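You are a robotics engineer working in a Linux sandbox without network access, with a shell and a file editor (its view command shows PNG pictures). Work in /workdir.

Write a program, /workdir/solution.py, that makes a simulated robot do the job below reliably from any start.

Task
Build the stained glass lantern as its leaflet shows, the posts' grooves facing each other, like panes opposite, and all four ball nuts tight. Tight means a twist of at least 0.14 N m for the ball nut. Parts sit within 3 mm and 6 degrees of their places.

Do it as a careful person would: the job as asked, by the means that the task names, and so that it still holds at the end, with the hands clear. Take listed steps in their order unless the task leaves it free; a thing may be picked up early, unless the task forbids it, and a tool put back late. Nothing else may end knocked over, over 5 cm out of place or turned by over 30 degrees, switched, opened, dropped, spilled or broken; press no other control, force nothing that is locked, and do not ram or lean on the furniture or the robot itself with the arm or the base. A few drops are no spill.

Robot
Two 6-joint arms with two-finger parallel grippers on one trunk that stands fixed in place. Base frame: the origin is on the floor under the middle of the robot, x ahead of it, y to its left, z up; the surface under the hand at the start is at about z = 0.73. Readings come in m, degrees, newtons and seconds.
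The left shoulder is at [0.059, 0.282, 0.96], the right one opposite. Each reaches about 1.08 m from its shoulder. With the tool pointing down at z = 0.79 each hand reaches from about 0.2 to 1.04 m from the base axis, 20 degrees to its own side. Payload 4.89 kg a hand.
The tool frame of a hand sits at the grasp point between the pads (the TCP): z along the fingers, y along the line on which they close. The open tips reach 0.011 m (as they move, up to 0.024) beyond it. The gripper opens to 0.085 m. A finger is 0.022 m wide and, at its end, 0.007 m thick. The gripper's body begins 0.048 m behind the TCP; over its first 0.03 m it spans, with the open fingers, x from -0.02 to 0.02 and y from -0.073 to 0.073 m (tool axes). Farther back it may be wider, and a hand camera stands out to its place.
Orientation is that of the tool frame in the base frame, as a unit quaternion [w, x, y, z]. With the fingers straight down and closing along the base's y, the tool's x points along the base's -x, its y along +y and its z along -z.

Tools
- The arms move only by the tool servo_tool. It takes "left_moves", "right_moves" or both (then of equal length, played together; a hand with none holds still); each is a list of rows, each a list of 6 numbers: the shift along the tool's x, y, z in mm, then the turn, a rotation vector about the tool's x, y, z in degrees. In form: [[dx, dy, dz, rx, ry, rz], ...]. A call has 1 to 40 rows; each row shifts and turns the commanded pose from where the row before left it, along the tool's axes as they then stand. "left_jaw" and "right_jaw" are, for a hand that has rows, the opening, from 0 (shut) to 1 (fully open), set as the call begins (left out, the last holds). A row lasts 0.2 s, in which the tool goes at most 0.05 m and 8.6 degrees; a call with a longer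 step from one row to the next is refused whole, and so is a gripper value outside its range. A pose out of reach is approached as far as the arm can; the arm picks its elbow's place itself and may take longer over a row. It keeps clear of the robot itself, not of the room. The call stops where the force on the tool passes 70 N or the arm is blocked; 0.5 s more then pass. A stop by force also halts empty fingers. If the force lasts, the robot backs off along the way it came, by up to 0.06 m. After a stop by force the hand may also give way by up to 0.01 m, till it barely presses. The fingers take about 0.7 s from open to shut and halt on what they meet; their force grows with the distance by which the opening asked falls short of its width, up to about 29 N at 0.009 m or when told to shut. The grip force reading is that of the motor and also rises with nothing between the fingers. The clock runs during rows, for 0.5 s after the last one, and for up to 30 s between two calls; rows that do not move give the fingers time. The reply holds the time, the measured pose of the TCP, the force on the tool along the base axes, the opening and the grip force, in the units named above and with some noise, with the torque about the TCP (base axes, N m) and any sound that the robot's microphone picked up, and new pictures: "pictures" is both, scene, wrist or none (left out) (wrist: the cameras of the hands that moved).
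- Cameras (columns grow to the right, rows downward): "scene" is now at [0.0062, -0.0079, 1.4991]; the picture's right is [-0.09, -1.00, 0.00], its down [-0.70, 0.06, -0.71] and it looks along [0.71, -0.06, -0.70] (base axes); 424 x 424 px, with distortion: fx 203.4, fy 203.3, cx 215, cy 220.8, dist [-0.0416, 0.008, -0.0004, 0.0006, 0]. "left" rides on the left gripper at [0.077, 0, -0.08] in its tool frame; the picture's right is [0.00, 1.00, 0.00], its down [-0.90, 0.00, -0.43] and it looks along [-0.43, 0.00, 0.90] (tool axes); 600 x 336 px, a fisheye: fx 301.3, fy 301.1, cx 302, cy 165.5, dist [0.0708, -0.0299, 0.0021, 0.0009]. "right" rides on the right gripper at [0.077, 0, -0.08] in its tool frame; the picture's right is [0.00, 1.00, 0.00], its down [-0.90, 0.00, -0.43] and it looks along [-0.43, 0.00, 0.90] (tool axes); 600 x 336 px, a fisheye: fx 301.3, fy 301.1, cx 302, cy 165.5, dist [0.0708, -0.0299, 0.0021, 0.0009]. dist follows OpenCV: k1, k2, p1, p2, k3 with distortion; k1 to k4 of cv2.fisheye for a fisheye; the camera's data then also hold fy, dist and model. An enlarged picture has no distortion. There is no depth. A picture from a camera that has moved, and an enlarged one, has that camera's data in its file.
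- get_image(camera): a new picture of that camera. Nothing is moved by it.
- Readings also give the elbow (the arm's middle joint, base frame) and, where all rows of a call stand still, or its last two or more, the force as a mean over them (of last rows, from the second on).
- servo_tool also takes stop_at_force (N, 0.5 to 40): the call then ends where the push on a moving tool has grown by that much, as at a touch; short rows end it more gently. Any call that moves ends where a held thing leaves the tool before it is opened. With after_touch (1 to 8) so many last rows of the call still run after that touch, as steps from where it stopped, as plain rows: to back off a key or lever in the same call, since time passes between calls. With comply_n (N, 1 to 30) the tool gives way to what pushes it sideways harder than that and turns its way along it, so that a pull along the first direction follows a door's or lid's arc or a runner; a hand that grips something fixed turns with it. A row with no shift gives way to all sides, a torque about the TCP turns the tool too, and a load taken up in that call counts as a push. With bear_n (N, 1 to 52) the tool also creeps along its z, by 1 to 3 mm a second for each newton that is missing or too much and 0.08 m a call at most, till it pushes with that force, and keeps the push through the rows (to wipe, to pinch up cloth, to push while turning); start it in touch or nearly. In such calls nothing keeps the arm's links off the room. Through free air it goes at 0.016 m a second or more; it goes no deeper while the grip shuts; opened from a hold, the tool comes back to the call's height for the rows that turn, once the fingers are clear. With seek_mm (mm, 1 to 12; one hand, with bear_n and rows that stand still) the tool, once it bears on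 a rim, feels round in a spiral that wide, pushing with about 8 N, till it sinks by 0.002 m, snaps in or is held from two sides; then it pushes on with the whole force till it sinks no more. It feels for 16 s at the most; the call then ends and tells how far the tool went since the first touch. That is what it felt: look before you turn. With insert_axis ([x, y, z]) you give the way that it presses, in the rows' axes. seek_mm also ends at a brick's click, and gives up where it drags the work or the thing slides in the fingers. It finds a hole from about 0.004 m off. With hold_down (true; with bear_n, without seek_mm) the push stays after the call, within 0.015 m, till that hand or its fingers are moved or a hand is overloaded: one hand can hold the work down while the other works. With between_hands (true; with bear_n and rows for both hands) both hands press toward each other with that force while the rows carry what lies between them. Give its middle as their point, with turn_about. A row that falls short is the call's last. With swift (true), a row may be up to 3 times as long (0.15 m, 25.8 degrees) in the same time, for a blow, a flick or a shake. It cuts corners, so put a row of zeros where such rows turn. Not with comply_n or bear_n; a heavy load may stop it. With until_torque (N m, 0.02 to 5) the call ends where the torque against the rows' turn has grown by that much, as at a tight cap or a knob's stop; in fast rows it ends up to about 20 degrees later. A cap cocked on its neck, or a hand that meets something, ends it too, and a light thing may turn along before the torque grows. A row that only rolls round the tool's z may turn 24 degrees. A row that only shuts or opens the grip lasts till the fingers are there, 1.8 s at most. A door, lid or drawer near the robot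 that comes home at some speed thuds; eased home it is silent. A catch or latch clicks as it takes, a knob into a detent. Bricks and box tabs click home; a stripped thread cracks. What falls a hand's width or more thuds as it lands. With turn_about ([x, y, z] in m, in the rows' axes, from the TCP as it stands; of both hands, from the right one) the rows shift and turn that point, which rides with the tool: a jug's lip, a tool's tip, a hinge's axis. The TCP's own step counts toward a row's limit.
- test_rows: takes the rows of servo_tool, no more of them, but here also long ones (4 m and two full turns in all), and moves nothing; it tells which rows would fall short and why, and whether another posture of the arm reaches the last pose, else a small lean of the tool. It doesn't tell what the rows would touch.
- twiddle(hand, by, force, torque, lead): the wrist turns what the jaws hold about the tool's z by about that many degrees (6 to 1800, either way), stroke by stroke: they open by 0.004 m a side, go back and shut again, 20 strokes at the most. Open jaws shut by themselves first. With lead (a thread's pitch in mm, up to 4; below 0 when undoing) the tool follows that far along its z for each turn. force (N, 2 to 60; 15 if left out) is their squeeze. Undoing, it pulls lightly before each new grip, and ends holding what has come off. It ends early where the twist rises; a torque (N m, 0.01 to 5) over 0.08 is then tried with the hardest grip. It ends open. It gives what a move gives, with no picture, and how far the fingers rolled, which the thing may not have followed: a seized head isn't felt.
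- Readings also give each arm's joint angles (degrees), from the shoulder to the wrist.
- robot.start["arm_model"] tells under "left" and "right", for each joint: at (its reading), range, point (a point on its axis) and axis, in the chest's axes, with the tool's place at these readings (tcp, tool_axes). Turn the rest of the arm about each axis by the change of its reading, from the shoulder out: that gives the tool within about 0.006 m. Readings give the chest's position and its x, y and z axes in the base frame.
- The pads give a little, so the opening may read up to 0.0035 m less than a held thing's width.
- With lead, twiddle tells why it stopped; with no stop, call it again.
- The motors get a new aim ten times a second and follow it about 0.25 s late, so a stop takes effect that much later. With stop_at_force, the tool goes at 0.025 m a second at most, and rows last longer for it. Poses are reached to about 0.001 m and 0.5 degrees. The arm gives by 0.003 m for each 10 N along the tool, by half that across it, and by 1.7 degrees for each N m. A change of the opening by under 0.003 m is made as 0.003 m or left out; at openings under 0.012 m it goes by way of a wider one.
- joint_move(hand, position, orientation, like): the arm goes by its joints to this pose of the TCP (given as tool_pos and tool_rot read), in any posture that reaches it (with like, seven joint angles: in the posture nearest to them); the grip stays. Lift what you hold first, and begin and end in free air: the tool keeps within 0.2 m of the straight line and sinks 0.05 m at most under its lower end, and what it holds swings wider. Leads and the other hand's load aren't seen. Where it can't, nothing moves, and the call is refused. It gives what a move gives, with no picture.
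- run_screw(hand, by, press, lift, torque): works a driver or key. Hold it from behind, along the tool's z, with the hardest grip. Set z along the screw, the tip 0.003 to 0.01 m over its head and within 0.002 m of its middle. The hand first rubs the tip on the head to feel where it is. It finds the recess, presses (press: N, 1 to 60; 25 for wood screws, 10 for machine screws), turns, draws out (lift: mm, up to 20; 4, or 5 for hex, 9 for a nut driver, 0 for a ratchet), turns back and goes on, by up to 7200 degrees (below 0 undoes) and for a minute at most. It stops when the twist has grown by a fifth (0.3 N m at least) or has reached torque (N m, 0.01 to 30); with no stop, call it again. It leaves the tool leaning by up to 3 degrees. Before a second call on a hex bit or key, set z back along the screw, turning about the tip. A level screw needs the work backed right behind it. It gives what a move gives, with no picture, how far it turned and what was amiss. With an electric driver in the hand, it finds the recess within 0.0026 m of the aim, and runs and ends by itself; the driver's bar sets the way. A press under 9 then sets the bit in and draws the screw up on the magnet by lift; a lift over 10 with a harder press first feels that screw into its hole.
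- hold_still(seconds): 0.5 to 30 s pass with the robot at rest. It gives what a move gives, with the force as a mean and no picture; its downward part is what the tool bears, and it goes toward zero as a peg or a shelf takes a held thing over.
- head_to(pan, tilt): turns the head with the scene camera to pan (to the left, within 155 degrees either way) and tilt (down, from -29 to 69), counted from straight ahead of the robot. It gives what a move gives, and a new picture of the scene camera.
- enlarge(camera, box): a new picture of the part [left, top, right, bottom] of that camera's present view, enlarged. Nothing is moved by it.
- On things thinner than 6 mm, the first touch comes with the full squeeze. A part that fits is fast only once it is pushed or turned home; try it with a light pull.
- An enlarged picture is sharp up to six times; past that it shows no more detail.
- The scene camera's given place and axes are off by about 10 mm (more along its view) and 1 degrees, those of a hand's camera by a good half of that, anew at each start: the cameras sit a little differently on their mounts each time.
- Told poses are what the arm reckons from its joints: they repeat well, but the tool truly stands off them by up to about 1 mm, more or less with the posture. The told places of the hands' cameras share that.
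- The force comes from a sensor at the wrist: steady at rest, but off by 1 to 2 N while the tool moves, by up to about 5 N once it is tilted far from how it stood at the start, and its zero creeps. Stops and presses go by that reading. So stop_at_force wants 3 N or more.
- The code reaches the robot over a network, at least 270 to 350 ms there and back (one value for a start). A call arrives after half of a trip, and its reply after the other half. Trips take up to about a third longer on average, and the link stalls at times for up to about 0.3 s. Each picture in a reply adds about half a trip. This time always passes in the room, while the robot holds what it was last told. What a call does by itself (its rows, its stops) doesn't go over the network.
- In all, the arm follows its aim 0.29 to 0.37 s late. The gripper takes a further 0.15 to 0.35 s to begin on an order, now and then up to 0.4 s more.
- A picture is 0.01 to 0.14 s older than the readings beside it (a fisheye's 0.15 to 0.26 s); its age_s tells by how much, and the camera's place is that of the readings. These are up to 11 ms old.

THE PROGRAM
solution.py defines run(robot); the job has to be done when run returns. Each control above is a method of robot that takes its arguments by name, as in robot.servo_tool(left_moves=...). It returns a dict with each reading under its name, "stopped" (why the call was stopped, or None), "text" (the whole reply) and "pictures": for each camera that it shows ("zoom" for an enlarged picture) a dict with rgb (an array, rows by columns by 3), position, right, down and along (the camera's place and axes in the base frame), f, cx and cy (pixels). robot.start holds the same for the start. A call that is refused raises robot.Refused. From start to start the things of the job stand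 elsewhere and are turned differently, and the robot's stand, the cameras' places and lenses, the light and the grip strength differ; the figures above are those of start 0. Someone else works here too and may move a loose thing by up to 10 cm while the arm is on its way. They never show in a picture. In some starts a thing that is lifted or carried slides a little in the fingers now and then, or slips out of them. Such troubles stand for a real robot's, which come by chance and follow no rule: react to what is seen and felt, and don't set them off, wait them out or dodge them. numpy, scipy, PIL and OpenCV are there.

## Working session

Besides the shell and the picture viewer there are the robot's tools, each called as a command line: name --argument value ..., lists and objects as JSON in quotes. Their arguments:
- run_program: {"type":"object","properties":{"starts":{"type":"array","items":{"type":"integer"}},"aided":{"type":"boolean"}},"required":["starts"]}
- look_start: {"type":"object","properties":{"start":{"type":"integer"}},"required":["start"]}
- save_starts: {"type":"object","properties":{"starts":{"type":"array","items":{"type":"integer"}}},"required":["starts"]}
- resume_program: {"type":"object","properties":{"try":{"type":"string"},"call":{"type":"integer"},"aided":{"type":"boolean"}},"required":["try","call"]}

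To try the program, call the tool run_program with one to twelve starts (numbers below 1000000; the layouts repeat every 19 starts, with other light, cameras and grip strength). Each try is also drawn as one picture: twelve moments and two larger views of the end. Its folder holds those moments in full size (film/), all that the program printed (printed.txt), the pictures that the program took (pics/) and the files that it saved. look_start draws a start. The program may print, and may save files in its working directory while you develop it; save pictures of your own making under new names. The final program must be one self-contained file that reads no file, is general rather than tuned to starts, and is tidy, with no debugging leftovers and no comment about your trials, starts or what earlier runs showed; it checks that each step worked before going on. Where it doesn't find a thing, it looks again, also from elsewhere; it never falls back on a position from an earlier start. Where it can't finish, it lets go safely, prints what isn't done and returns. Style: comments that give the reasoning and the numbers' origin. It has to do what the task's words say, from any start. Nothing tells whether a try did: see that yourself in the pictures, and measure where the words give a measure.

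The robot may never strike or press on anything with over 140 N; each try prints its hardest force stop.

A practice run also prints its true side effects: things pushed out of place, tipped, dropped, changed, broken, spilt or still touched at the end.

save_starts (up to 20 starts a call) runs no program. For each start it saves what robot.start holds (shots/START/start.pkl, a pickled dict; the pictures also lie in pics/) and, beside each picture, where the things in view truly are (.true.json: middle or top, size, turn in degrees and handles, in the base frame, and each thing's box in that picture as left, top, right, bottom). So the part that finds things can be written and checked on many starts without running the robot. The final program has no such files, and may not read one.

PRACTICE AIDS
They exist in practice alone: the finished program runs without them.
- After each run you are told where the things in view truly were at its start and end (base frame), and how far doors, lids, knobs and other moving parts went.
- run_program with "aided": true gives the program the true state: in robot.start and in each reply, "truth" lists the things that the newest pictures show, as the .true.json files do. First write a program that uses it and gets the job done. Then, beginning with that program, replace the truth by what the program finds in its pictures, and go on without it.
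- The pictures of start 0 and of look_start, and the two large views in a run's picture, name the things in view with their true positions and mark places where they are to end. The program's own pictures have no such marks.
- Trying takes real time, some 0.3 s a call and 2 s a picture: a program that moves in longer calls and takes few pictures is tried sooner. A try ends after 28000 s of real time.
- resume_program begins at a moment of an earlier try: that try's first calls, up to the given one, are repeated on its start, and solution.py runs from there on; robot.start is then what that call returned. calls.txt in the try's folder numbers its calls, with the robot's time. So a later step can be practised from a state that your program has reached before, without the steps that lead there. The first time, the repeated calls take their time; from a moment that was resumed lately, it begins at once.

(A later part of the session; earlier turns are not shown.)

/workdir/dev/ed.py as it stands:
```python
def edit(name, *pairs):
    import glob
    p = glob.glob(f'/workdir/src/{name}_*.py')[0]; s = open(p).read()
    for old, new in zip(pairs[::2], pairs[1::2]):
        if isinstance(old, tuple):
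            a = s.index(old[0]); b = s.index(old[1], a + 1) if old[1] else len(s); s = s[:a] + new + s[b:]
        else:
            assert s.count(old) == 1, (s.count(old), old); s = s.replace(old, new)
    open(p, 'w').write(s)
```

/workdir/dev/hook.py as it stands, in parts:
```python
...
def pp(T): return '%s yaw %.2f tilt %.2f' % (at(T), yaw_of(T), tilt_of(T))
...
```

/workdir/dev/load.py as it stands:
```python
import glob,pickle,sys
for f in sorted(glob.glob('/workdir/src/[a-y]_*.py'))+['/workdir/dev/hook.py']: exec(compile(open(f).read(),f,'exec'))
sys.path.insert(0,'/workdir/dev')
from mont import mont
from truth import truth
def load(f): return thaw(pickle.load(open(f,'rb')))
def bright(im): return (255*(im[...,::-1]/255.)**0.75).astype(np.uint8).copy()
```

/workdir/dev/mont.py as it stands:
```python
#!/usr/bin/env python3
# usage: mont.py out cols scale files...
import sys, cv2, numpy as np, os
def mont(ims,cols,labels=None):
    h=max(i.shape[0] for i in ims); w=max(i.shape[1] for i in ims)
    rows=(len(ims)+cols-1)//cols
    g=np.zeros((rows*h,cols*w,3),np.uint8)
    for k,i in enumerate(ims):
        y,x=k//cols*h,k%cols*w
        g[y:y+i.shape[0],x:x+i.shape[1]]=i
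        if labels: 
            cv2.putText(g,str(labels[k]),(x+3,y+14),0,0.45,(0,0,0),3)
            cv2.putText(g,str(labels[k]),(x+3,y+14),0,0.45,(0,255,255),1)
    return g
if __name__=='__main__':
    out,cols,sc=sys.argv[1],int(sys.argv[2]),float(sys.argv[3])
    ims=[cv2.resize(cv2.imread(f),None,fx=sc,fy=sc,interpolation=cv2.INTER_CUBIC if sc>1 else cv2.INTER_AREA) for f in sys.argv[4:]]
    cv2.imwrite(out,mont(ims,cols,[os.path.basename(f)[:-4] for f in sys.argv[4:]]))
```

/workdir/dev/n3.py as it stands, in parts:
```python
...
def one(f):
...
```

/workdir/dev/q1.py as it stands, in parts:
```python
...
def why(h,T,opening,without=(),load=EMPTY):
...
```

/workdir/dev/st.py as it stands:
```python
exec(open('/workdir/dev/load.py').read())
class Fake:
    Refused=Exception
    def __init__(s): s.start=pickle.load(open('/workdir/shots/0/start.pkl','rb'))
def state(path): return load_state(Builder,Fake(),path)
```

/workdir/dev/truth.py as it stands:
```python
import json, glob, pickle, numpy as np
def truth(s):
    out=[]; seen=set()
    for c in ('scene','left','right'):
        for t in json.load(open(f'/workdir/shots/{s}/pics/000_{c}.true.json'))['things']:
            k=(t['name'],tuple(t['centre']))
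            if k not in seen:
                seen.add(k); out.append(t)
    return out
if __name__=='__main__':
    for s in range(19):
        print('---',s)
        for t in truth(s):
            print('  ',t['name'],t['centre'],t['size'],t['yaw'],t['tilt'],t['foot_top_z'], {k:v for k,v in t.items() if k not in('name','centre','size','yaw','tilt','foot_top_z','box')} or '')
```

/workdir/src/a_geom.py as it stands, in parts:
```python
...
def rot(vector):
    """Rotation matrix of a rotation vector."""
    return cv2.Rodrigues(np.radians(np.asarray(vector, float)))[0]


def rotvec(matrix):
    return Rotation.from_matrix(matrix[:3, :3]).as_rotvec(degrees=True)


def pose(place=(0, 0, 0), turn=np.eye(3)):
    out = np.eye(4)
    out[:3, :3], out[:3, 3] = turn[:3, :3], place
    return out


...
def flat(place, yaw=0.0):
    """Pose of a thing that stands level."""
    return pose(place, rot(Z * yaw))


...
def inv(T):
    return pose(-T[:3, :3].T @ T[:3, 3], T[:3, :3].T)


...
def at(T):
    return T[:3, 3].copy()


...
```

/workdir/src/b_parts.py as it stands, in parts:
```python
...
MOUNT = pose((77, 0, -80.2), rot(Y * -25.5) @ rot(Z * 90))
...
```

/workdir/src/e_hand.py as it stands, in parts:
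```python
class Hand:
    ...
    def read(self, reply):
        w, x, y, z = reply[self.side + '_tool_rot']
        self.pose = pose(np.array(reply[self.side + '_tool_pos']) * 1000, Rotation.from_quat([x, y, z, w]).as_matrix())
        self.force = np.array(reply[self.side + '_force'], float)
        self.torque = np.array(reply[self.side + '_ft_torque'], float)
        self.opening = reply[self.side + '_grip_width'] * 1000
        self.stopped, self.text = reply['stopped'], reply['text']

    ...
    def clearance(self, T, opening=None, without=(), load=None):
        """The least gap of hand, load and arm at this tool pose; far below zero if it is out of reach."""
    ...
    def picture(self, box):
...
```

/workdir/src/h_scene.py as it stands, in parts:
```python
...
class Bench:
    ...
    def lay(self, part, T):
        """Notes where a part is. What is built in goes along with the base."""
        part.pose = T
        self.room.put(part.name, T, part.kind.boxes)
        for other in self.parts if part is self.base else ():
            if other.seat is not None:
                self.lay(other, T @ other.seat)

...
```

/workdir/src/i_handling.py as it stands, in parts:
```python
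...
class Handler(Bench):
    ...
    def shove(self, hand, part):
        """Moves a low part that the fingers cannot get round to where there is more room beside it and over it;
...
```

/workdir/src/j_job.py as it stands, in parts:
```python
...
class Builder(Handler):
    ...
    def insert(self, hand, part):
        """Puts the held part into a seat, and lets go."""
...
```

```bash
cd /workdir && cat > dev/c3.py <<'E'
exec(open('/workdir/dev/load.py').read())
for f in sorted(glob.glob('shots/*/start.pkl'), key=lambda f:int(f.split('/')[1])):
    s=pickle.load(open(f,'rb')); out=[]
    for side in ('left','right'):
        w,x,y,z=s[side+'_tool_rot']; T=pose(np.array(s[side+'_tool_pos'])*1000, Rotation.from_quat([x,y,z,w]).as_matrix())
        d=s['pictures'][side]
        C=pose(np.array(d['position'])*1000, Rotation.from_matrix(np.array([d['right'],d['down'],d['along']]).T).as_matrix())
        D=inv(T)@C@inv(MOUNT); out+= [at(inv(T)@C)-at(MOUNT), rotvec(D)]
    print(f.split('/')[1], *out)
print(s.keys(), {k:v for k,v in d.items() if k!='rgb'})
E
python3 dev/c3.py; grep -n "MOUNT" src/*.py | cut -c1-200
```

```text
0 [-0.  -0.3 -0.2] [ 0.08 -0.08 -0.02] [ 0.56  0.1  -0.05] [ 0.11 -0.02 -0.04]
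1 [ 0.3  0.2 -0.1] [0.07 0.04 0.01] [-0.26  0.8  -0.35] [0.08 0.08 0.  ]
2 [-0.26  0.65  0.25] [-0.11  0.05 -0.05] [-0.5   0.35  0.  ] [-0.1  -0.01 -0.01]
3 [-0.2 -0.2  0.2] [-0.02  0.18  0.04] [-0.2 -0.7 -0.3] [-0.02  0.15  0.04]
4 [ 0.   -0.15  0.1 ] [0.02 0.04 0.09] [ 0.2 -0.5 -0.1] [0.01 0.07 0.07]
5 [ 0.4 -0.3 -0.2] [-0.02 -0.02 -0.09] [ 0.5  0.3 -0.3] [-0.06 -0.1  -0.06]
6 [-0.26  0.35  0.05] [0.06 0.04 0.02] [-0.76 -0.12  0.15] [ 0.03  0.   -0.08]
7 [0.26 0.2  0.05] [-0.09 -0.03  0.07] [-0.46  0.5  -0.15] [-0.08  0.08 -0.02]
8 [-0.7 -0.1 -0. ] [-0.08  0.04  0.01] [-1.  -0.5 -0.1] [-0.06  0.05  0.  ]
9 [-0.36  0.45  0.15] [ 0.07 -0.    0.06] [-0.56  0.36  0.05] [ 0.08  0.06 -0.  ]
10 [-0.    0.51  0.1 ] [-0.05  0.06  0.1 ] [1.1 0.5 0.5] [-0.04  0.09 -0.01]
11 [ 0.2  -0.05 -0.2 ] [ 0.01 -0.06  0.06] [ 0.9  -0.14  0.1 ] [ 0.02 -0.06  0.09]
12 [ 0.3  -0.35 -0.1 ] [-0.01 -0.02  0.04] [ 0.8   0.36 -0.2 ] [-0.02 -0.01  0.02]
13 [-0.3  0.6  0.3] [0.09 0.04 0.06] [-0.4  0.5  0.2] [0.05 0.05 0.06]
14 [0.3 0.  0.2] [-0.01 -0.04  0.06] [ 0.6  0.4 -0.1] [-0.06  0.    0.11]
15 [ 0.1 -0.5  0. ] [ 0.06  0.02 -0.09] [ 0.04 -0.6   0.35] [ 0.03  0.   -0.06]
16 [0.2 0.1 0.1] [0.03 0.04 0.1 ] [ 0.6  0.7 -0.1] [0.04 0.07 0.04]
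17 [0.06 0.1  0.05] [ 0.04 -0.1  -0.09] [0.3 0.4 0. ] [-0.03 -0.02 -0.12]
18 [-0.2  0.4 -0. ] [ 0.04  0.03 -0.02] [-0.54  0.3   0.25] [ 0.02 -0.02 -0.01]
42 [-0.6  0.4 -0. ] [-0.02 -0.    0.01] [-0.7 -0.3 -0. ] [-0.06  0.01  0.04]
80 [ 0.16 -0.16 -0.05] [ 0.07 -0.04  0.02] [-1.85  0.15  5.45] [-0.    0.06  0.05]
82 [-0.3 -0.6  0.4] [ 0.06  0.02 -0.1 ] [-0.16 -0.7  -0.15] [ 0.03  0.08 -0.06]
dict_keys(['stopped', 'text', 'time', 'left_tool_pos', 'left_tool_rot', 'left_force', 'left_ft_torque', 'left_grip_width', 'left_gripper_force', 'left_joint angles', 'left_elbow', 'right_tool_pos', 'right_tool_rot', 'right_force', 'right_ft_torque', 'right_grip_width', 'right_gripper_force', 'right_joint angles', 'right_elbow', 'chest position', 'chest axes', 'head pan, tilt', 'pictures', 'arm_model']) {'position': array([ 0.44, -0.23,  1.1 ]), 'right': array([-0.,  1., -0.]), 'down': array([0.9 , 0.  , 0.43]), 'along': array([ 0.43, -0.  , -0.9 ]), 'f': 301.3, 'cx': 302.0, 'cy': 165.5, 'fy': 301.1, 'dist': array([ 0.07, -0.03,  0.  ,  0.  ]), 'model': 'fisheye', 'age_s': 0.194}
src/b_parts.py:64:MOUNT = pose((77, 0, -80.2), rot(Y * -25.5) @ rot(Z * 90))
src/c_vision.py:10:        self.tool = pose(np.array(data['position']) * 1000, axes) @ inv(MOUNT)
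src/e_hand.py:10:        self.mount = MOUNT
src/h_scene.py:146:            return [(base + p.cover()).placed(inv(p.tool @ MOUNT @ nudge(x[:6]))) for p in pictures]
src/h_scene.py:155:                hand.mount = MOUNT @ nudge(x[:6])
src/i_handling.py:204:                if g.width == PANE_W and (apply(g.pose, [(0, 0, 0), -100 * Z, at(MOUNT)])[:, 2] < (60, 60, PANE_H)).all()]
```

```bash
cd /workdir && python3 - <<'E'
import sys
sys.path.insert(0,'dev')
from ed import edit
edit('e', ("        # The camera's told pose is finer than the readings but stands off them by a nearly fixed amount.", "        return picture\n\n    def picture_of"),
"""        # The camera's told pose is finer than the readings but stands off them: by a nearly fixed amount,
        # and by a shift that turns with the tool if its told place on the hand is not the usual one.
        tool = picture.tool
        self.slips.append((tool[:3, :3], at(tool) - at(self.pose), rotvec(tool @ inv(self.pose))))
        axes, shifts, twists = (np.array(column) for column in zip(*self.slips))
        A = (axes - axes.mean(0)).reshape(-1, 3)
        riding = axes @ np.linalg.solve(A.T @ A + 0.01 * np.eye(3), A.T @ shifts.ravel())
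        picture.tool = pose(at(tool) - riding[-1] - np.median((shifts - riding)[-9:], axis=0),
                            rot(-np.median(twists[-9:], axis=0)) @ tool[:3, :3])
""")
edit('e', "# the camera's told place less the one that the readings give", "# for each picture, how the camera's told pose stood off the readings")
E
sed -n '/def picture(self/,$p' src/e_hand.py; grep -n -A28 "EXPERIMENT drop" runs/023_start67/log.txt | cut -c1-220
```

```text
    def picture(self, box):
        picture = Picture(self.robot.enlarge(camera=self.side, box=box)['pictures']['zoom'], self)
        # The camera's told pose is finer than the readings but stands off them: by a nearly fixed amount,
        # and by a shift that turns with the tool if its told place on the hand is not the usual one.
        tool = picture.tool
        self.slips.append((tool[:3, :3], at(tool) - at(self.pose), rotvec(tool @ inv(self.pose))))
        axes, shifts, twists = (np.array(column) for column in zip(*self.slips))
        A = (axes - axes.mean(0)).reshape(-1, 3)
        riding = axes @ np.linalg.solve(A.T @ A + 0.01 * np.eye(3), A.T @ shifts.ravel())
        picture.tool = pose(at(tool) - riding[-1] - np.median((shifts - riding)[-9:], axis=0),
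                            rot(-np.median(twists[-9:], axis=0)) @ tool[:3, :3])
        return picture

    def picture_of(self, points, margin=1.15):
        return self.picture(self.box_round(points, margin))
257:EXPERIMENT drop [628.52 -65.68 925.13] yaw 82.05 tilt 0.33
258-TROUBLE nut 2 dropped for a test [628.1 -65.7 950.7] yaw -167.94 tilt 179.53
259-##### nut 2
260- spot nut 2 [626.38 -67.6  735.  ] yaw 0.00 tilt 0.00
261-measure nut 2 [628.2  -65.85 731.06] yaw 3.36 tilt 0.00 q 0.78 moved [ 1.82  1.75 -3.94] 0.4s
262-!! shove the right hand was stopped on its way: stopped in row 14 (right hand): the force on the tool passed its limit at 76 N (the readings are from after the stop); the commanded pose is now the measured one
263-TROUBLE nut 2 the right hand was stopped on its way: stopped in row 14 (right hand): the force on the tool passed its limit at 76 N (the readings are from after the stop); the commanded pose is now the measured one [
264-##### nut 3
265-measure nut 3 [ 887.79 -283.38  751.11] yaw 18.65 tilt 87.92 q 0.71 moved [-12.21   6.62  16.11] 0.4s
266- follow nut 3 q 0.84 [-0.   -0.02 -0.11] [-0.29 -0.14  0.21]
267- short -0.7 (20, np.float64(5.220391102508672), 5) False
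268- close_on #672 nut 3 tool [ 891.4 -290.7  767.4] yaw -71.83 tilt 168.79 held [ 0.76  0.   -0.62] F [ 0.3  0.2 -0.9] T [ 0. 70. 10.] open 19.1 
269- held nut 3 q 0.75 [ 0.01  0.17 -0.32] [-0.02  0.02 -0.09] open 19.1
270- lower #679 [429.15 -63.43 739.22] yaw -19.85 tilt 15.97 tool [435.26 -49.99 753.62] yaw -110.17 tilt 119.10
271-measure nut 3 [429.55 -61.5  730.95] yaw -4.61 tilt 0.00 q 0.81 moved [ 1.1   4.02 -1.41] 0.3s
272- follow nut 3 q 0.84 [ 0.57 -0.57 -0.02] [-0.27 -0.25  0.06]
273- short -0.3 (20, 0, 4) False
274- close_on #689 nut 3 tool [429.9 -62.3 756.4] yaw 155.76 tilt 179.54 held [ 0.04  0.   -0.27] F [-0.7 -0.7 -1.2] T [ 90. -60.   0.] open 19.4 
275- held nut 3 q 0.71 [-0.56  0.3   0.01] [ 0.12 -0.07  0.03] open 19.4
276- lantern q 0.93 [ 2.34 -2.69  0.45] [-0.15  0.16  3.17]
277- held nut 3 q 0.78 [-0.05 -0.05  0.16] [ 0.01  0.04 -0.04] open 19.4
278- held nut 3 q 0.78 [ 0.07  0.06 -0.04] [-0.14  0.07  0.04] open 19.4
279- lantern q 0.93 [-0.03 -0.25 -0.34] [-0.08  0.    0.02]
280- aim #701 [-0.65  0.36 17.41] [-0.12  0.28 -0.4 ] F [ 0.3  0.1 -1.4] T [-10.  60.  10.] open 19.4 
281- sink #703 to 4.0 [1.8  5.45 9.91] [-0.05  0.19 -0.3 ] F [-0.2 -0.2 -0.9] T [-30.  30.  20.] open 19.4 STOP
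282- touch -0.09 [-0.71  0.31 25.7 ]
283- sink #715 to 1.0 [ 0.77 -0.74  9.3 ] [-0.07  0.02  0.17] F [-0.3 -1.1 -1.2] T [30. 10.  0.] open 19.4 STOP
284- sink #718 to 1.0 [-0.32 -0.53 10.  ] [-0.05  0.19  0.17] F [-0.3  0.5 -0.9] T [-60. -50.   0.] open 19.4 STOP
285- sink #730 to 1.0 [ 1.54 -0.67  5.39] [-0.07  0.02 -0.3 ] F [-0.3 -0.5 -1.6] T [30. 60.  0.] open 19.1 STOP
```

```bash
cd /workdir && grep -n -A48 "EXPERIMENT drop" runs/023_start69/log.txt | cut -c1-200
```

```text
16:EXPERIMENT drop [ 546.16 -226.88  886.26] yaw -12.19 tilt 0.23
17-TROUBLE dish dropped for a test [ 546.  -227.1  912.8] yaw -177.25 tilt 179.74
18-##### dish
19- spot dish [ 546.15 -261.02  736.35] yaw 0.00 tilt 0.00
20-measure dish [ 542.18 -261.53  749.55] yaw -98.37 tilt 159.71 q 0.55 moved [-3.97 -0.51 13.2 ] 0.8s
21- follow dish q 0.19 [ 1.39  0.14 -0.08] [0.04 0.01 0.03]
22-!! close_on the dish is no longer where it was
23-TROUBLE dish the dish is no longer where it was [ 553.5 -258.2  810.9] yaw 20.56 tilt 169.39
24-##### dish
25-measure dish [ 544.31 -261.42  739.46] yaw 2.35 tilt 0.27 q 0.52 moved [  2.13   0.11 -10.09] 0.5s
26- follow dish q 0.50 [-0.44  0.15 -0.25] [-0.09  0.1   0.21]
27- short 0.4 (46.2, 0, 4) False
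28- close_on #96 dish tool [ 544.  -261.1  765.4] yaw -42.56 tilt 179.89 held [0.   0.   0.49] F [-0.5  0.1 -0.2] T [-30. -70.   0.] open 45.5 
29- held dish q 0.53 [-0.2   0.08 -0.38] [ 0.02 -0.56  0.03] open 45.5
30- lantern q 0.91 [-0.09 -0.06  0.09] [-0.02  0.02  0.06]
31- held dish q 0.56 [ 0.15 -0.03 -0.02] [-0.03  0.32 -0.04] open 45.5
32- held dish q 0.52 [ 0.31  0.03 -0.46] [0.02 0.06 0.01] open 45.5
33- lantern q 0.98 [ 0.3  -0.03 -0.01] [ 0.   -0.03  0.02]
34- aim #105 [ 0.75 -0.87 10.05] [ 0.13 -0.35  0.02] F [ 0.1 -0.2 -0.6] T [20. 30. 10.] open 45.5 
35- sink #116 to -3.0 [0.47 1.14 2.75] [-0.12  0.05  0.02] F [-0.1  0.1 -0.2] T [  0. -40. -20.] open 45.5 STOP
36- sink #125 to -3.0 [ 0.06  0.69 -0.95] [-0.12  0.05  0.02] F [-0.6  0.6  0. ] T [-50. -80. -10.] open 45.5 STOP
37- lantern q 0.96 [-0.19 -0.03 -0.02] [-0.02 -0.02  0.01]
38- follow dish q 0.44 [0.97 0.29 0.15] [ 0.75  2.71 -0.35]
39- sits dish q 0.44 [ 0.91 -0.44  0.15] [ 2.38  1.51 -0.35]
40- lantern q 0.96 [ 0.03  0.28 -0.06] [ 0.08  0.03 -0.02]
41- follow dish q 0.34 [ 0.45 -0.78  3.27] [-1.8  -0.22  0.46]
42- sits dish q 0.34 [-0.19 -0.87  3.27] [-1.47  1.05  0.46]
43- lantern q 0.94 [-0.38 -0.29  0.15] [-0.04  0.07  0.01]
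44- follow dish q 0.40 [-0.05 -0.74  5.  ] [ 0.3  -0.82  0.49]
45- sits dish q 0.40 [-0.54 -0.51  5.  ] [-0.33 -0.81  0.49]
46-TROUBLE dish the dish is not in its seat [ 576.1 -157.2  920.1] yaw 177.24 tilt 174.04
47-##### dish
48-measure dish [ 557.69 -157.23  754.24] yaw 1.87 tilt 7.22 q 0.40 moved [ 0.24 -0.59  1.34] 0.3s
49- spot dish False
50- spot dish [ 555.42 -156.62  758.35] yaw 0.00 tilt 0.00
51-measure dish [ 556.65 -156.13  758.3 ] yaw 2.04 tilt 9.82 q 0.43 moved [ 1.23  0.49 -0.05] 0.4s
52- spot dish False
53- spot dish [ 557.42 -154.62  758.35] yaw 0.00 tilt 0.00
54-measure dish [ 557.76 -156.17  751.4 ] yaw 0.33 tilt 0.55 q 0.43 moved [ 0.34 -1.55 -6.95] 0.4s
55- spot dish False
56- spot dish False
57- spot dish False
58- spot dish False
59- spot dish False
60- spot dish False
61- spot dish False
62-TROUBLE dish the dish was not found [ 391.2  160.  1054.2] yaw 179.68 tilt 161.94
63-##### dish
64-measure dish [ 558.37 -156.91  753.71] yaw 3.15 tilt 10.76 q 0.42 moved [ 0.92 -0.27  0.82] 0.3s
```

```bash
cd /workdir && ls runs/023_start69/ov | sed -n 8,40p | tr '\n' ' '; ls runs/023_start67/ov | grep -n "spot\|nut2" | tr '\n' ' '; sed -n 235,257p runs/023_start67/log.txt | cut -c1-160;  sed -n '/^def attitudes/,/^def measure_post/p' src/g_kinds.py; sed -n 20,62p src/b_parts.py
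```

```text
007_h_dish.jpg 008_spot.jpg 009_spot.jpg 010_dish.jpg 011_dish.jpg 012_f_dish.jpg 013_dish.jpg 014_dish.jpg 015_f_dish.jpg 016_h_dish.jpg 017_lantern.jpg 018_h_dish.jpg 019_h_dish.jpg 020_lantern.jpg 021_lantern.jpg 022_f_dish.jpg 023_lantern.jpg 024_f_dish.jpg 025_lantern.jpg 026_f_dish.jpg 027_dish.jpg 028_dish.jpg 029_spot.jpg 030_spot.jpg 031_spot.jpg 032_spot.jpg 033_dish.jpg 034_dish.jpg 035_spot.jpg 036_spot.jpg 037_spot.jpg 038_spot.jpg 039_dish.jpg 1:000_nut2.jpg 2:001_nut2.jpg 3:002_f_nut2.jpg 4:003_h_nut2.jpg 129:128_spot.jpg 130:129_spot.jpg 145:144_nut2.jpg 146:145_nut2.jpg 147:146_f_nut2.jpg 148:147_h_nut2.jpg 149:148_spot.jpg 150:149_spot.jpg 151:150_nut2.jpg 152:151_nut2.jpg 167:166_spot.jpg 168:167_spot.jpg 186:185_nut2.jpg 187:186_nut2.jpg 188:187_f_nut2.jpg 189:188_h_nut2.jpg 190:189_nut2.jpg 191:190_nut2.jpg 192:191_f_nut2.jpg 193:192_h_nut2.jpg 195:194_h_nut2.jpg 196:195_h_nut2.jpg 199:198_f_nut2.jpg  lantern q 0.90 [ 0.04 -0.04  0.12] [0.06 0.03 0.03]
 aim #573 [-0.47  0.18 16.85] [ 0.18  0.06 -0.08] F [ 0.8 -0.6 -1.4] T [ 90. 130.  10.] open 19.4 
 sink #575 to 4.0 [2.85 4.09 9.96] [ 0.18  0.06 -0.08] F [ 0.4  0.  -0.5] T [  0.  70. -10.] open 19.4 STOP
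 touch -0.04 [-0.66  0.27 26.19]
 sink #579 to 1.0 [ 0.12 -0.02  9.09] [ 0.18  0.06 -0.08] F [ 0.4 -0.4 -1.8] T [50. 60.  0.] open 19.4 STOP
 sink #591 to 1.0 [-0.58 -0.64  9.99] [ 0.07  0.02 -0.08] F [ 0.2 -0.3 -0.7] T [-90. -10.  10.] open 19.4 STOP
 sink #603 to 1.0 [1.08 0.24 8.99] [ 0.13  0.17 -0.08] F [-0.4  0.5 -1.3] T [ 0. 30.  0.] open 19.4 STOP
 sink #615 to 1.0 [-0.65  1.2   9.99] [ 0.18  0.06 -0.08] F [ 0.1  0.  -0.6] T [ 20. -30.  10.] open 19.4 STOP
 sink #624 to 1.0 [ 0.31 -0.72  5.59] [ 0.18  0.06 -0.08] F [-0.4 -1.  -1.6] T [140. -60. -10.] open 19.4 STOP
 twiddle 902.7 155 ['fingers rolled: 900.0', 'strokes: 6']
 twiddle 900.4 155 ['fingers rolled: 900.0', 'strokes: 6']
 twiddle 899.3 0 ['fingers rolled: 362.0', 'strokes: 5', 'stopped: the twist at the wrist rose to the torque asked for']
 lantern q 0.87 [-0.1   0.55 -0.18] [-0.17 -0.05  0.09]
 follow nut 1 q 0.80 [ 0.08 -0.37  0.23] [ 0.66 -1.   -0.33]
 sits nut 1 q 0.80 [0.37 0.07 0.23] [ 1.02  0.63 -0.33]
== state nut 1 call 631
##### nut 2
measure nut 2 [429.65 -65.97 731.34] yaw -1.16 tilt 0.00 q 0.76 moved [ 0.25 -0.82 -1.02] 0.3s
 follow nut 2 q 0.84 [ 0.16 -0.21 -0.13] [-0.33 -0.07 -0.2 ]
 short -0.2 (20, 0, 4) False
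 close_on #640 nut 2 tool [430.1 -65.8 756.6] yaw 108.30 tilt 179.74 held [-0.12  0.   -0.35] F [ 0.  -0.2 -1.3] T [30. 20.  0.] open 19.4 
 held nut 2 q 0.85 [-0.5   0.26  0.18] [-0.51 -0.26  0.13] open 19.4
EXPERIMENT drop [628.52 -65.68 925.13] yaw 82.05 tilt 0.33
def attitudes(part, yaw):
    """The ways in which a small part may lie: flat, or tilted on a board's edge; a nut mostly on its side."""
    tilts = {'nut': [(90, 20), (110, 20), (68, 30), (20, 60), (180, 360)], 'frame': [(10, 90)]}.get(part.type, [(18, 45)])
    if part.astray and part.type != 'nut':
        tilts += [(8, 90), (35, 30), (55, 30)] + [(tilt, 20) for tilt in (90, 115, 140) if part.type in ('dish', 'light', 'roof')]
    level = rot(Z * yaw) @ (rot(Y * 90) @ rot(Z * 90) if part.type in ('post', 'pane') else np.eye(3))
    return [level] + [rot(rot(Z * (yaw + way)) @ Y * tilt) @ level for tilt, step in tilts for way in range(0, 360, step)]


def measure_small(part, pictures, others, room):
    """Pose of a low part from pictures that show it near where it is expected, and how sure that is."""
    material, heights, pattern, size, yaws = LOOKS[part.type]
    near, kind, points, reach = apply(part.pose, part.kind.middle), part.kind, [], 40 if part.astray else 22
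    for picture in pictures:
        view = Overview([picture], near, size + reach, 1.0)
        found = [s for s in view.spots(material, [near[2] - TABLE], pattern, size, yaws, 0.3) if norm(s[1:3] - near[:2]) < reach]
        if not found:
            return part.pose, 0.0
        points.append(np.r_[found[0][1:3], near[2]])
    middle = crossing(pictures, points)
    middle[2] = np.clip(middle[2], TABLE, near[2] + 2 * reach - 32)
    plain = [in_colour(p, material) for p in pictures]

    def score(T):
        return min(agreement(p, kind.skin.placed(T)) for p in plain)

    def afloat(T):
        """What to take off for a pose in which the part would hang in the air or sink into something."""
        gap = room.gaps(np.c_[apply(T, kind.shape.vertices), np.zeros(len(kind.shape.vertices))], (part.name,)).min()
        return 0.02 * np.clip(abs(gap) - 2, 0, 8)
    guesses = [pose(middle - R @ kind.middle, R) for R in attitudes(part, found[0][3])]
    level, guesses = guesses[0], sorted(guesses, key=score, reverse=True)[:6]
    if part.type == 'nut':          # its outline is much the same end for end
        guesses += [T @ shift(z=19) @ spin(X, 180) for T in guesses[:2]]
    fits = [fit_pose(plain, kind.skin, T, (3, 3, 4, 10, 10, 10), (24, 12, 6), shift(*middle), others, 8)[0] for T in guesses]
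    if part.type == 'nut':          # polished brass has many edges of its own, so its colour counts as much
        fits = [fit_pose(pictures, NUT, T, (1, 1, 1, 3, 3, 3), (6, 4, 3), shift(*middle), others, 4) for T in fits]
        fits = [(T, (quality + score(T)) / 2) for T, quality in fits]
    else:
        fits = [fit_pose(pictures, kind.shape, T, (2, 2, 3, 6, 6, 4), (16, 8, 4, 3), shift(*middle), others)
                for T in sorted(fits, key=score)[-3:] + [level]]
    T, quality = max(fits, key=lambda r: r[1] - afloat(r[0]))
    if part.type == 'nut':
        return levelled(T, kind) if tilt_of(T) < 8 else T, quality
    # What lies nearly flat most likely lies quite flat, on the table or on a board.
    if np.abs(T[2, :3]).max() > 0.985:
        level, table = levelled(T, kind), pictures[0].hand.table
        # A pane's leads look a little short, which a fit would make up for by sinking it into the table.
        fits = [f for f in fits if apply(f[0], kind.shape.vertices)[:, 2].min() > table - 2]
        free = 0.05 if part.type == 'pane' else 1
        for ground in (table, table + BOARD):
            guess = shift(z=ground - apply(level, kind.shape.vertices)[:, 2].min()) @ level
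            T, quality = fit_pose(pictures, kind.shape, guess, (2, 2, 0.7 * free, 0.3 * free, 0.3 * free, 2), (16, 8, 4, 3),
                                  shift(*middle), others)
            fits.append((T, quality * 1.08))
    return max(fits, key=lambda r: r[1] - afloat(r[0]))


def measure_post(part, pictures, others):
       + lathe([(2.95, 130.5), (2.95, 148.5), (2.0, ROD_TOP), (0, ROD_TOP)], 12))
RODS = [ROD.placed(shift(ROD_AT * x, ROD_AT * y)) for x, y in CORNERS]
# The plate's edges are rounded, so its outline shows short of its top and its underside.
BASE = (lathe([(65.85, 1.7), (65.85, PLATE - 1.7), (0, PLATE - 1.7)], 4) + join(RODS)
        + lathe([(27.45, PLATE + RING), (23.45, PLATE + RING)]))
DISH = lathe([(0, 0), (23.1, 0), (23.1, 11.3), (20.05, 11.3), (20.05, 2.2), (0, 2.2)])
LIGHT = lathe([(0, 0), (19.1, 0), (19.1, 14.5), (0, 14.5)])
NUT = lathe([(2.6, 0), (10.05, 0), (10.05, 12.1), (7, 12.1), (3.9, 15), (5.8, 17), (6.55, 21.2),
             (3, 24.2), (0, 25)], 16, 25)
# A post has a square bore, and grooves in its faces toward +x and +y.
POST = (prism([(-10, -10), (10, -10), (10, -2.9), (5.7, -2.9), (5.7, 2.9), (10, 2.9), (10, 10),
               (2.9, 10), (2.9, 5.7), (-2.9, 5.7), (-2.9, 10), (-10, 10)], 0, POST_H)
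        + lathe([(3.95, 0), (3.95, POST_H)], 4)
        + join(box(*r, 0, POST_H).blind() for r in [(-10, -4, -10, 10), (-4, 10, -10, -4), (4, 5.6, -4, 5.6),
                                                    (-4, 4, 4, 5.6), (3, 10, 3, 10)]))
FRAME = (lathe([(31, 0), (59, 0), (59, FRAME_H), (31, FRAME_H), (31, 0)], 4)
         + join(lathe([(3.5, 0), (3.5, FRAME_H)], 12).placed(shift(ROD_AT * x, ROD_AT * y)) for x, y in CORNERS))
ROOF = (lathe([(30, 0), (30, ROOF_PLUG), (35.05, ROOF_PLUG), (35.05, 8.7), (0, 8.7)], 4)
        + lathe([(31, 8.7), (8, 32)], 4).blind() + lathe([(10.05, 32), (10.05, 34.1), (0, 34.1)], 4)
        + lathe([(0, 40.2), (8.95, 40.2), (8.95, 51.7), (0, 51.7)], 16))
# The board of the posts, from their row, and on it the rails between which the panes stand.
RACK = [(-33, 215, -97, 97, -BOARD, 0)] + [(ROWS - 30, ROWS + 30, y - 9, y + 9, 0, 15) for y in PEGS]
TRAY = (-135, 135, -104.5, 104.5, 0, BOARD)
TRAY_BARS = [(-4, 128, y - 4.5, y + 4.5, BOARD, 22) for y in (11, 65)]        # the frame rests on these


def make_pane():
    """Glass in the x-z plane with a round lead along each of its four edges."""
    r = PANE_T / 2
    x, z = PANE_W / 2 - r, PANE_H - r

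    def lead(length):
        return lathe([(0, -r), (0.7 * r, -0.7 * r), (r, 0), (r, length), (0.7 * r, length + 0.7 * r),
                      (0, length + r)], 8, 60)
    return (join(lead(z - r).placed(shift(s * x, 0, r)) for s in (-1, 1))
            + join(lead(2 * x).placed(shift(-x, 0, h) @ spin(Y, 90)) for h in (r, z))
            + box(-x, x, -0.8, 0.8, r, z).blind())


PANE = make_pane()


# ---------------------------------------------------------------- the gripper
```

```bash
cd /workdir && o=runs/023_start69/ov; p=runs/023_start67/ov; python3 dev/mont.py /tmp/m.png 4 0.6 $o/010_dish.jpg $o/013_dish.jpg $o/014_dish.jpg $o/015_f_dish.jpg $o/016_h_dish.jpg $o/022_f_dish.jpg $p/148_spot.jpg $p/150_nut2.jpg; ls runs/023_start67/film; sed -n 650,662p runs/023_start67/calls.txt
```

```text
00_0s.png
01_58s.png
02_124s.png
03_232s.png
04_364s.png
05_562s.png
06_813s.png
07_1004s.png
08_1235s.png
09_1722s.png
10_2177s.png
11_2672s.png
650 1490.5 s servo_tool
651 1492.7 s servo_tool
652 1493.0 s enlarge
653 1493.4 s enlarge
654 1496.2 s servo_tool
655 1496.5 s enlarge
656 1501.4 s servo_tool
657 1501.7 s enlarge
658 1507.5 s servo_tool
659 1512.9 s servo_tool
660 1513.2 s enlarge
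661 1517.3 s servo_tool
662 1517.6 s enlarge
```

View /tmp/m.png

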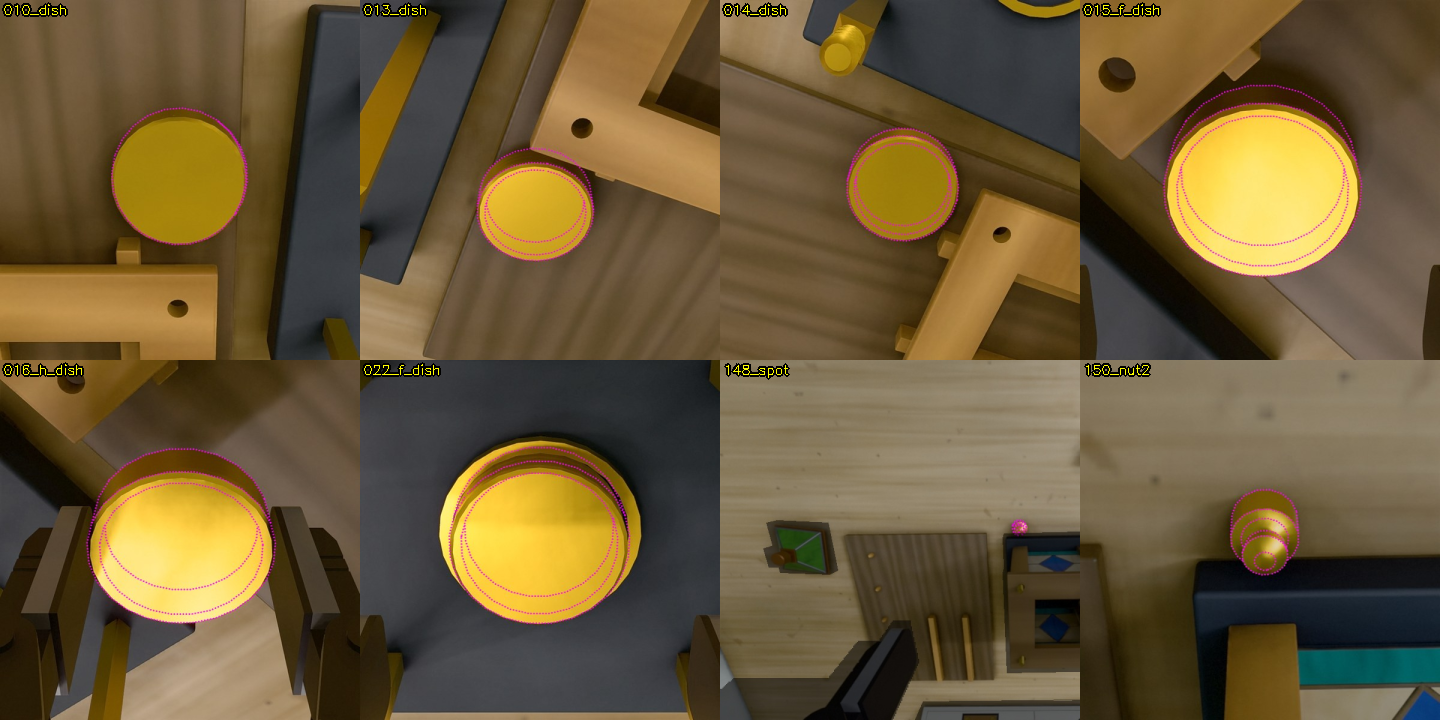

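```bash
cd /workdir && sed -n 263p runs/023_start67/log.txt | cut -c200-; sed -n '/the gripper$/,$p' src/b_parts.py; cat src/d_arm.py; cat dev/q1.py; sed -n 663,668p runs/023_start67/calls.txt
```

```text
he measured one [630.2 -81.  883.8] yaw 51.64 tilt 141.05
# ---------------------------------------------------------------- the gripper
# The told mount of a hand camera, in the tool frame. The true one is found at each start.
MOUNT = pose((77, 0, -80.2), rot(Y * -25.5) @ rot(Z * 90))
PAD = 11.0              # half a finger's width


def tip_z(opening):
    """How far the finger tips reach beyond the TCP: they swing on links 57.5 mm long."""
    return np.sqrt(57.5 ** 2 - (opening / 2 - 5.7) ** 2) - 33.6


def finger_cover(opening):
    """What the fingers and their links hide from the camera."""
    t, half = tip_z(opening), opening / 2
    return join(box(-x, x, s * (half + near), s * (half + far), t - back, t - front).blind()
                for s in (-1, 1) for x, near, far, front, back in
                [(11.6, 0.2, 7.5, -0.3, 38), (8, 7, 19, 8, 38), (20, 0, 36, 37, 70), (20, -half, 40, 72, 90)])


@lru_cache(None)
def hand_balls(opening):
    """The gripper and its camera as balls (x, y, z, radius) in the tool frame; the last eight are its back part."""
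    t, half = tip_z(opening), opening / 2
    knuckle = np.array([55 + 0.083 * opening, -64 - 0.27 * opening])
    side = [(x, half + 3.5, t - 3.5 - 6 * k, 3.5) for x in (-7.5, -2.5, 2.5, 7.5) for k in range(6)]
    side += [(x, half + y, t - 0.5, 0.5) for x in (-10, 10) for y in (0.5, 6.5)]
    side += [(0, half + 9.5, t - 16, 7.5), (0, half + 11, t - 27, 8.5)]
    for x in (-9, 9):
        for k in np.linspace(0, 1, 4):
            side.append((x, *((1 - k) * np.array([half + 10, t - 45]) + k * np.array([15, -77])), 10.5))
            side.append((x, *((1 - k) * np.array([half + 23, t - 50]) + k * knuckle), 10.5))
    side = np.array(side + [(0, 26, -88, 22), (-38, 8, -102, 20)])
    back = [(0, 0, -85, 22), (55, 0, -107, 13)] + [(83, y, -93, 20) for y in (-14, 0, 14)]
    return np.vstack([side, side * [1, -1, 1, 1], back, [(0, 0, z, 41) for z in (-125, -160, -195)]])


# ---------------------------------------------------------------- room and arm

class Trouble(Exception):
    """A step did not work; the text says why."""


class Lost(Trouble):
    """What a hand held has left its fingers."""


class Blind(Trouble):
    """A hand has no place from which to look at something."""


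class Room:
    """What the arms must keep clear of, as named lists of boxes (pose of the middle, half sizes)."""

    def __init__(self):
        self.things, self.lists = {}, {}
        self.put_table(TABLE)
        self.put('trunk', np.eye(4), [(-165, 165, -520, 520, 580, 820), (-110, 50, -70, 70, 800, 1600)])

    def put(self, name, T, boxes):
        """Boxes are (x0, x1, y0, y1, z0, z1) in the frame T."""
        self.things[name] = [(T @ shift(*np.reshape(b, (3, 2)).mean(1)), np.ptp(np.reshape(b, (3, 2)), axis=1) / 2)
                             for b in boxes]
        self.lists = {}

    def put_table(self, height):
        self.put('table', np.eye(4), [(-300, 1700, -1500, 1500, 500, height)])

    def remove(self, name):
        self.put(name, np.eye(4), [])

    def gaps(self, balls, without=()):
        """For each ball, how far it stays from the nearest thing."""
        if without not in self.lists:
            boxes = [b for name, part in self.things.items() for b in part if name not in without]
            self.lists[without] = np.array([b[0] for b in boxes]), np.array([b[1] for b in boxes])
        poses, halves = self.lists[without]
        out = np.abs((balls[None, :, :3] - poses[:, None, :3, 3]) @ poses[:, :3, :3]) - halves[:, None]
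        return (np.linalg.norm(np.maximum(out, 0), axis=2) + np.minimum(out.max(2), 0)).min(0) - balls[:, 3]


def hand_pose(place, yaw, pitch=0.0):
    """Fingers down. At yaw 0 the camera is on the robot's side; pitch above 0 raises the camera."""
    return pose(place, rot(Z * yaw) @ rot(Y * (180 + pitch)))


def moved_balls(T, balls):
    return np.c_[apply(T, balls[:, :3]), balls[:, 3]]


def ball_gap(some, others):
    return (np.linalg.norm(some[:, None, :3] - others[:, :3], axis=2) - some[:, 3:] - others[:, 3]).min()


def between(start, goal, step, turn):
    """Evenly spaced poses after start, up to goal."""
    way, angle = at(goal) - at(start), rotvec(inv(start) @ goal)
    count = max(int(np.ceil(max(norm(way) / step, norm(angle) / turn))), 1)
    return [pose(at(start) + way * k / count, start[:3, :3] @ rot(angle * k / count)) for k in range(1, count)] + [goal]


class Arm:
    """The kinematics of one arm in its usual, elbow-up posture. The lengths are those of arm_model."""
    UPPER, FORE, SIDE, WRIST, HAND = 425.0, 392.0, 133.3, 100.0, 242.0

    def __init__(self, side, start):
        self.sign = 1 if side == 'right' else -1
        self.foot = (np.array(start['chest position']) + start['arm_model'][side]['point'][0]) * 1000

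    def joints(self, T):
        """(heading, shoulder, elbow, wrist pitch, wrist tilt, roll) for a tool pose, or None."""
        z = T[:3, 2]
        wrist = at(T) - self.HAND * z - self.foot
        radius = np.hypot(wrist[0], wrist[1])
        if radius < self.SIDE + 60:
            return None
        turn = heading(wrist) - self.sign * np.degrees(np.arcsin(self.SIDE / radius))
        R = rot(Z * turn)
        across = R[:, 1]
        link = unit(np.cross(z, across))
        end = (wrist - self.WRIST * link) @ R
        cosine = (end[0] ** 2 + end[2] ** 2 - self.UPPER ** 2 - self.FORE ** 2) / (2 * self.UPPER * self.FORE)
        if abs(cosine) > 1:
            return None
        elbow = np.arccos(cosine)
        shoulder = np.arctan2(end[0], end[2]) - np.arctan2(self.FORE * np.sin(elbow), self.UPPER + self.FORE * cosine)
        pitch, tilt = np.arctan2(-link[2], link @ R[:, 0]), np.arcsin(np.clip(z @ across, -1, 1))
        roll = np.arctan2(np.cross(-link, T[:3, 0]) @ z, -link @ T[:3, 0])
        return np.r_[turn, np.degrees([shoulder, elbow, pitch, tilt, roll])]

    def chain(self, q):
        """Tool pose, and the places of the elbow and the three wrist joints."""
        R = rot(Z * q[0])
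        elbow = self.foot + R @ rot(Y * q[1]) @ Z * self.UPPER
        first = elbow + R @ rot(Y * (q[1] + q[2])) @ Z * self.FORE
        second = first + R[:, 1] * self.sign * self.SIDE
        R = R @ rot(Y * q[3])
        third = second + R[:, 0] * self.WRIST
        R = R @ rot(X * q[4]) @ rot(Y * 180) @ rot(Z * q[5])
        return pose(third + R[:, 2] * self.HAND, R), np.array([elbow, first, second, third])

    @staticmethod
    def allowed(q, spare=0):
        """Within the joint ranges of arm_model, and clear of the stretched arm and the wrist's dead point."""
        return (q is not None and -85 < q[1] < 105 and 14 + spare < q[2] < 158 and -55 < q[1] + q[2] - q[3] < 260
                and abs(q[4]) < 68 and abs(q[5]) < 172)

    def balls(self, q):
        """Forearm and wrist as balls. The housing at the forearm's end stands out by 70 mm."""
        elbow, first, second, third = self.chain(q)[1]
        return np.array([(*elbow, 80), *((*(elbow + (first - elbow) * k), 48) for k in (0.3, 0.5, 0.7, 0.85)),
                         (*first, 72), (*(first + second) / 2, 48), (*second, 62), (*third, 62)])

exec(open('/workdir/dev/st.py').read())
def why(h,T,opening,without=(),load=EMPTY):
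    q=h.arm.joints(T)
    if not h.arm.allowed(q): return 'joints %s'%q
    own=moved_balls(T,hand_balls(round(opening))); links=h.arm.balls(q); out=[]
    for name in h.room.things:
        if h.room.things[name] and name not in without:
            rest=tuple(n for n in h.room.things if n!=name)
            out.append((round(h.room.gaps(own,rest).min(),1),name,'hand')); out.append((round(h.room.gaps(links,rest).min()-10,1),name,'links'))
    out.append((round(ball_gap(np.vstack([own[-8:],links]),h.other.waiting)-25,1),'other','')) 
    return sorted(out)[:2]
663 1525.2 s servo_tool
664 1525.5 s enlarge
665 1527.8 s servo_tool
666 1529.3 s servo_tool
667 1530.8 s servo_tool
668 1532.3 s servo_tool
```

```bash
cd /workdir && cat dev/st.py; ls runs/023_start67/data | grep -n "m_nut2"; cat > dev/q15.py <<'E'
exec(open('/workdir/dev/q1.py').read())
b=state('/workdir/runs/023_start67/state/nut1.pkl')
f=sorted(glob.glob('runs/023_start67/data/*m_nut2*'))[2]
part,P,*_=load(f); h=b.right; h.pose=P[-1].tool; h.opening=85
n=b.nuts[1]; b.lay(n, flat((628.2,-65.85,731.06),3.36)); n.astray=True
def play(poses,opening=None,**k):
    for T in poses: print(pp(T), 'z',T[:3,2], 'clear85 %.1f clear0 %.1f'%(h.clearance(T,85),h.clearance(T,0)), why(h,T,0))
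    raise SystemExit
h.play=play
b.shove(h,n)
E
python3 dev/q15.py
```

```text
exec(open('/workdir/dev/load.py').read())
class Fake:
    Refused=Exception
    def __init__(s): s.start=pickle.load(open('/workdir/shots/0/start.pkl','rb'))
def state(path): return load_state(Builder,Fake(),path)
5:005_m_nut2.pkl
127:127_m_nut2.pkl
131:131_m_nut2.pkl
160:160_m_nut2.pkl
163:163_m_nut2.pkl
[622.1  -22.63 936.54] yaw 85.70 tilt 168.51 z [ 0.07 -0.19 -0.98] clear85 47.9 clear0 43.6 [(np.float64(43.6), 'frame', 'hand'), (np.float64(45.2), 'nut 1', 'hand')]
[622.91 -29.06 932.48] yaw 81.15 tilt 167.78 z [ 0.13 -0.17 -0.98] clear85 51.1 clear0 39.7 [(np.float64(39.7), 'frame', 'hand'), (np.float64(44.8), 'base', 'hand')]
[623.72 -35.5  928.42] yaw 76.75 tilt 166.13 z [ 0.19 -0.15 -0.97] clear85 47.5 clear0 36.0 [(np.float64(36.0), 'frame', 'hand'), (np.float64(39.0), 'base', 'hand')]
[624.53 -41.94 924.36] yaw 72.53 tilt 163.82 z [ 0.25 -0.13 -0.96] clear85 45.1 clear0 32.5 [(np.float64(32.5), 'frame', 'hand'), (np.float64(33.9), 'base', 'hand')]
[625.34 -48.38 920.3 ] yaw 68.50 tilt 161.10 z [ 0.31 -0.11 -0.95] clear85 43.0 clear0 28.9 [(np.float64(28.9), 'frame', 'hand'), (np.float64(29.7), 'base', 'hand')]
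[626.15 -54.82 916.24] yaw 64.68 tilt 158.12 z [ 0.36 -0.09 -0.93] clear85 41.7 clear0 24.0 [(np.float64(24.0), 'base', 'hand'), (np.float64(25.2), 'frame', 'hand')]
[626.96 -61.26 912.18] yaw 61.03 tilt 154.98 z [ 0.42 -0.07 -0.91] clear85 40.3 clear0 18.3 [(np.float64(18.3), 'base', 'hand'), (np.float64(21.4), 'frame', 'hand')]
[627.77 -67.7  908.12] yaw 57.52 tilt 151.72 z [ 0.47 -0.04 -0.88] clear85 40.7 clear0 14.5 [(np.float64(14.5), 'base', 'hand'), (np.float64(17.6), 'frame', 'hand')]
[628.57 -74.14 904.06] yaw 54.09 tilt 148.39 z [ 0.52 -0.02 -0.85] clear85 36.2 clear0 11.7 [(np.float64(11.7), 'base', 'hand'), (np.float64(14.2), 'frame', 'hand')]
[629.38 -80.58 900.  ] yaw 50.68 tilt 145.00 z [ 0.57 -0.   -0.82] clear85 31.4 clear0 10.6 [(np.float64(10.6), 'frame', 'hand'), (np.float64(11.1), 'base', 'hand')]
[629.38 -80.58 869.4 ] yaw 50.68 tilt 145.00 z [ 0.57 -0.   -0.82] clear85 26.8 clear0 1.0 [(np.float64(1.0), 'frame', 'hand'), (np.float64(1.8), 'post 4', 'hand')]
[629.38 -80.58 838.79] yaw 50.68 tilt 145.00 z [ 0.57 -0.   -0.82] clear85 24.9 clear0 1.8 [(np.float64(1.8), 'post 4', 'hand'), (np.float64(8.5), 'frame', 'hand')]
[629.38 -80.58 808.19] yaw 50.68 tilt 145.00 z [ 0.57 -0.   -0.82] clear85 18.9 clear0 1.8 [(np.float64(1.8), 'post 4', 'hand'), (np.float64(10.4), 'base', 'hand')]
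[629.38 -80.58 808.19] yaw 50.68 tilt 145.00 z [ 0.57 -0.   -0.82] clear85 18.9 clear0 1.8 [(np.float64(1.8), 'post 4', 'hand'), (np.float64(10.4), 'base', 'hand')]
[629.38 -80.58 808.19] yaw 50.68 tilt 145.00 z [ 0.57 -0.   -0.82] clear85 18.9 clear0 1.8 [(np.float64(1.8), 'post 4', 'hand'), (np.float64(10.4), 'base', 'hand')]
[629.38 -80.58 808.19] yaw 50.68 tilt 145.00 z [ 0.57 -0.   -0.82] clear85 18.9 clear0 1.8 [(np.float64(1.8), 'post 4', 'hand'), (np.float64(10.4), 'base', 'hand')]
[629.38 -80.58 808.19] yaw 50.68 tilt 145.00 z [ 0.57 -0.   -0.82] clear85 18.9 clear0 1.8 [(np.float64(1.8), 'post 4', 'hand'), (np.float64(10.4), 'base', 'hand')]
```

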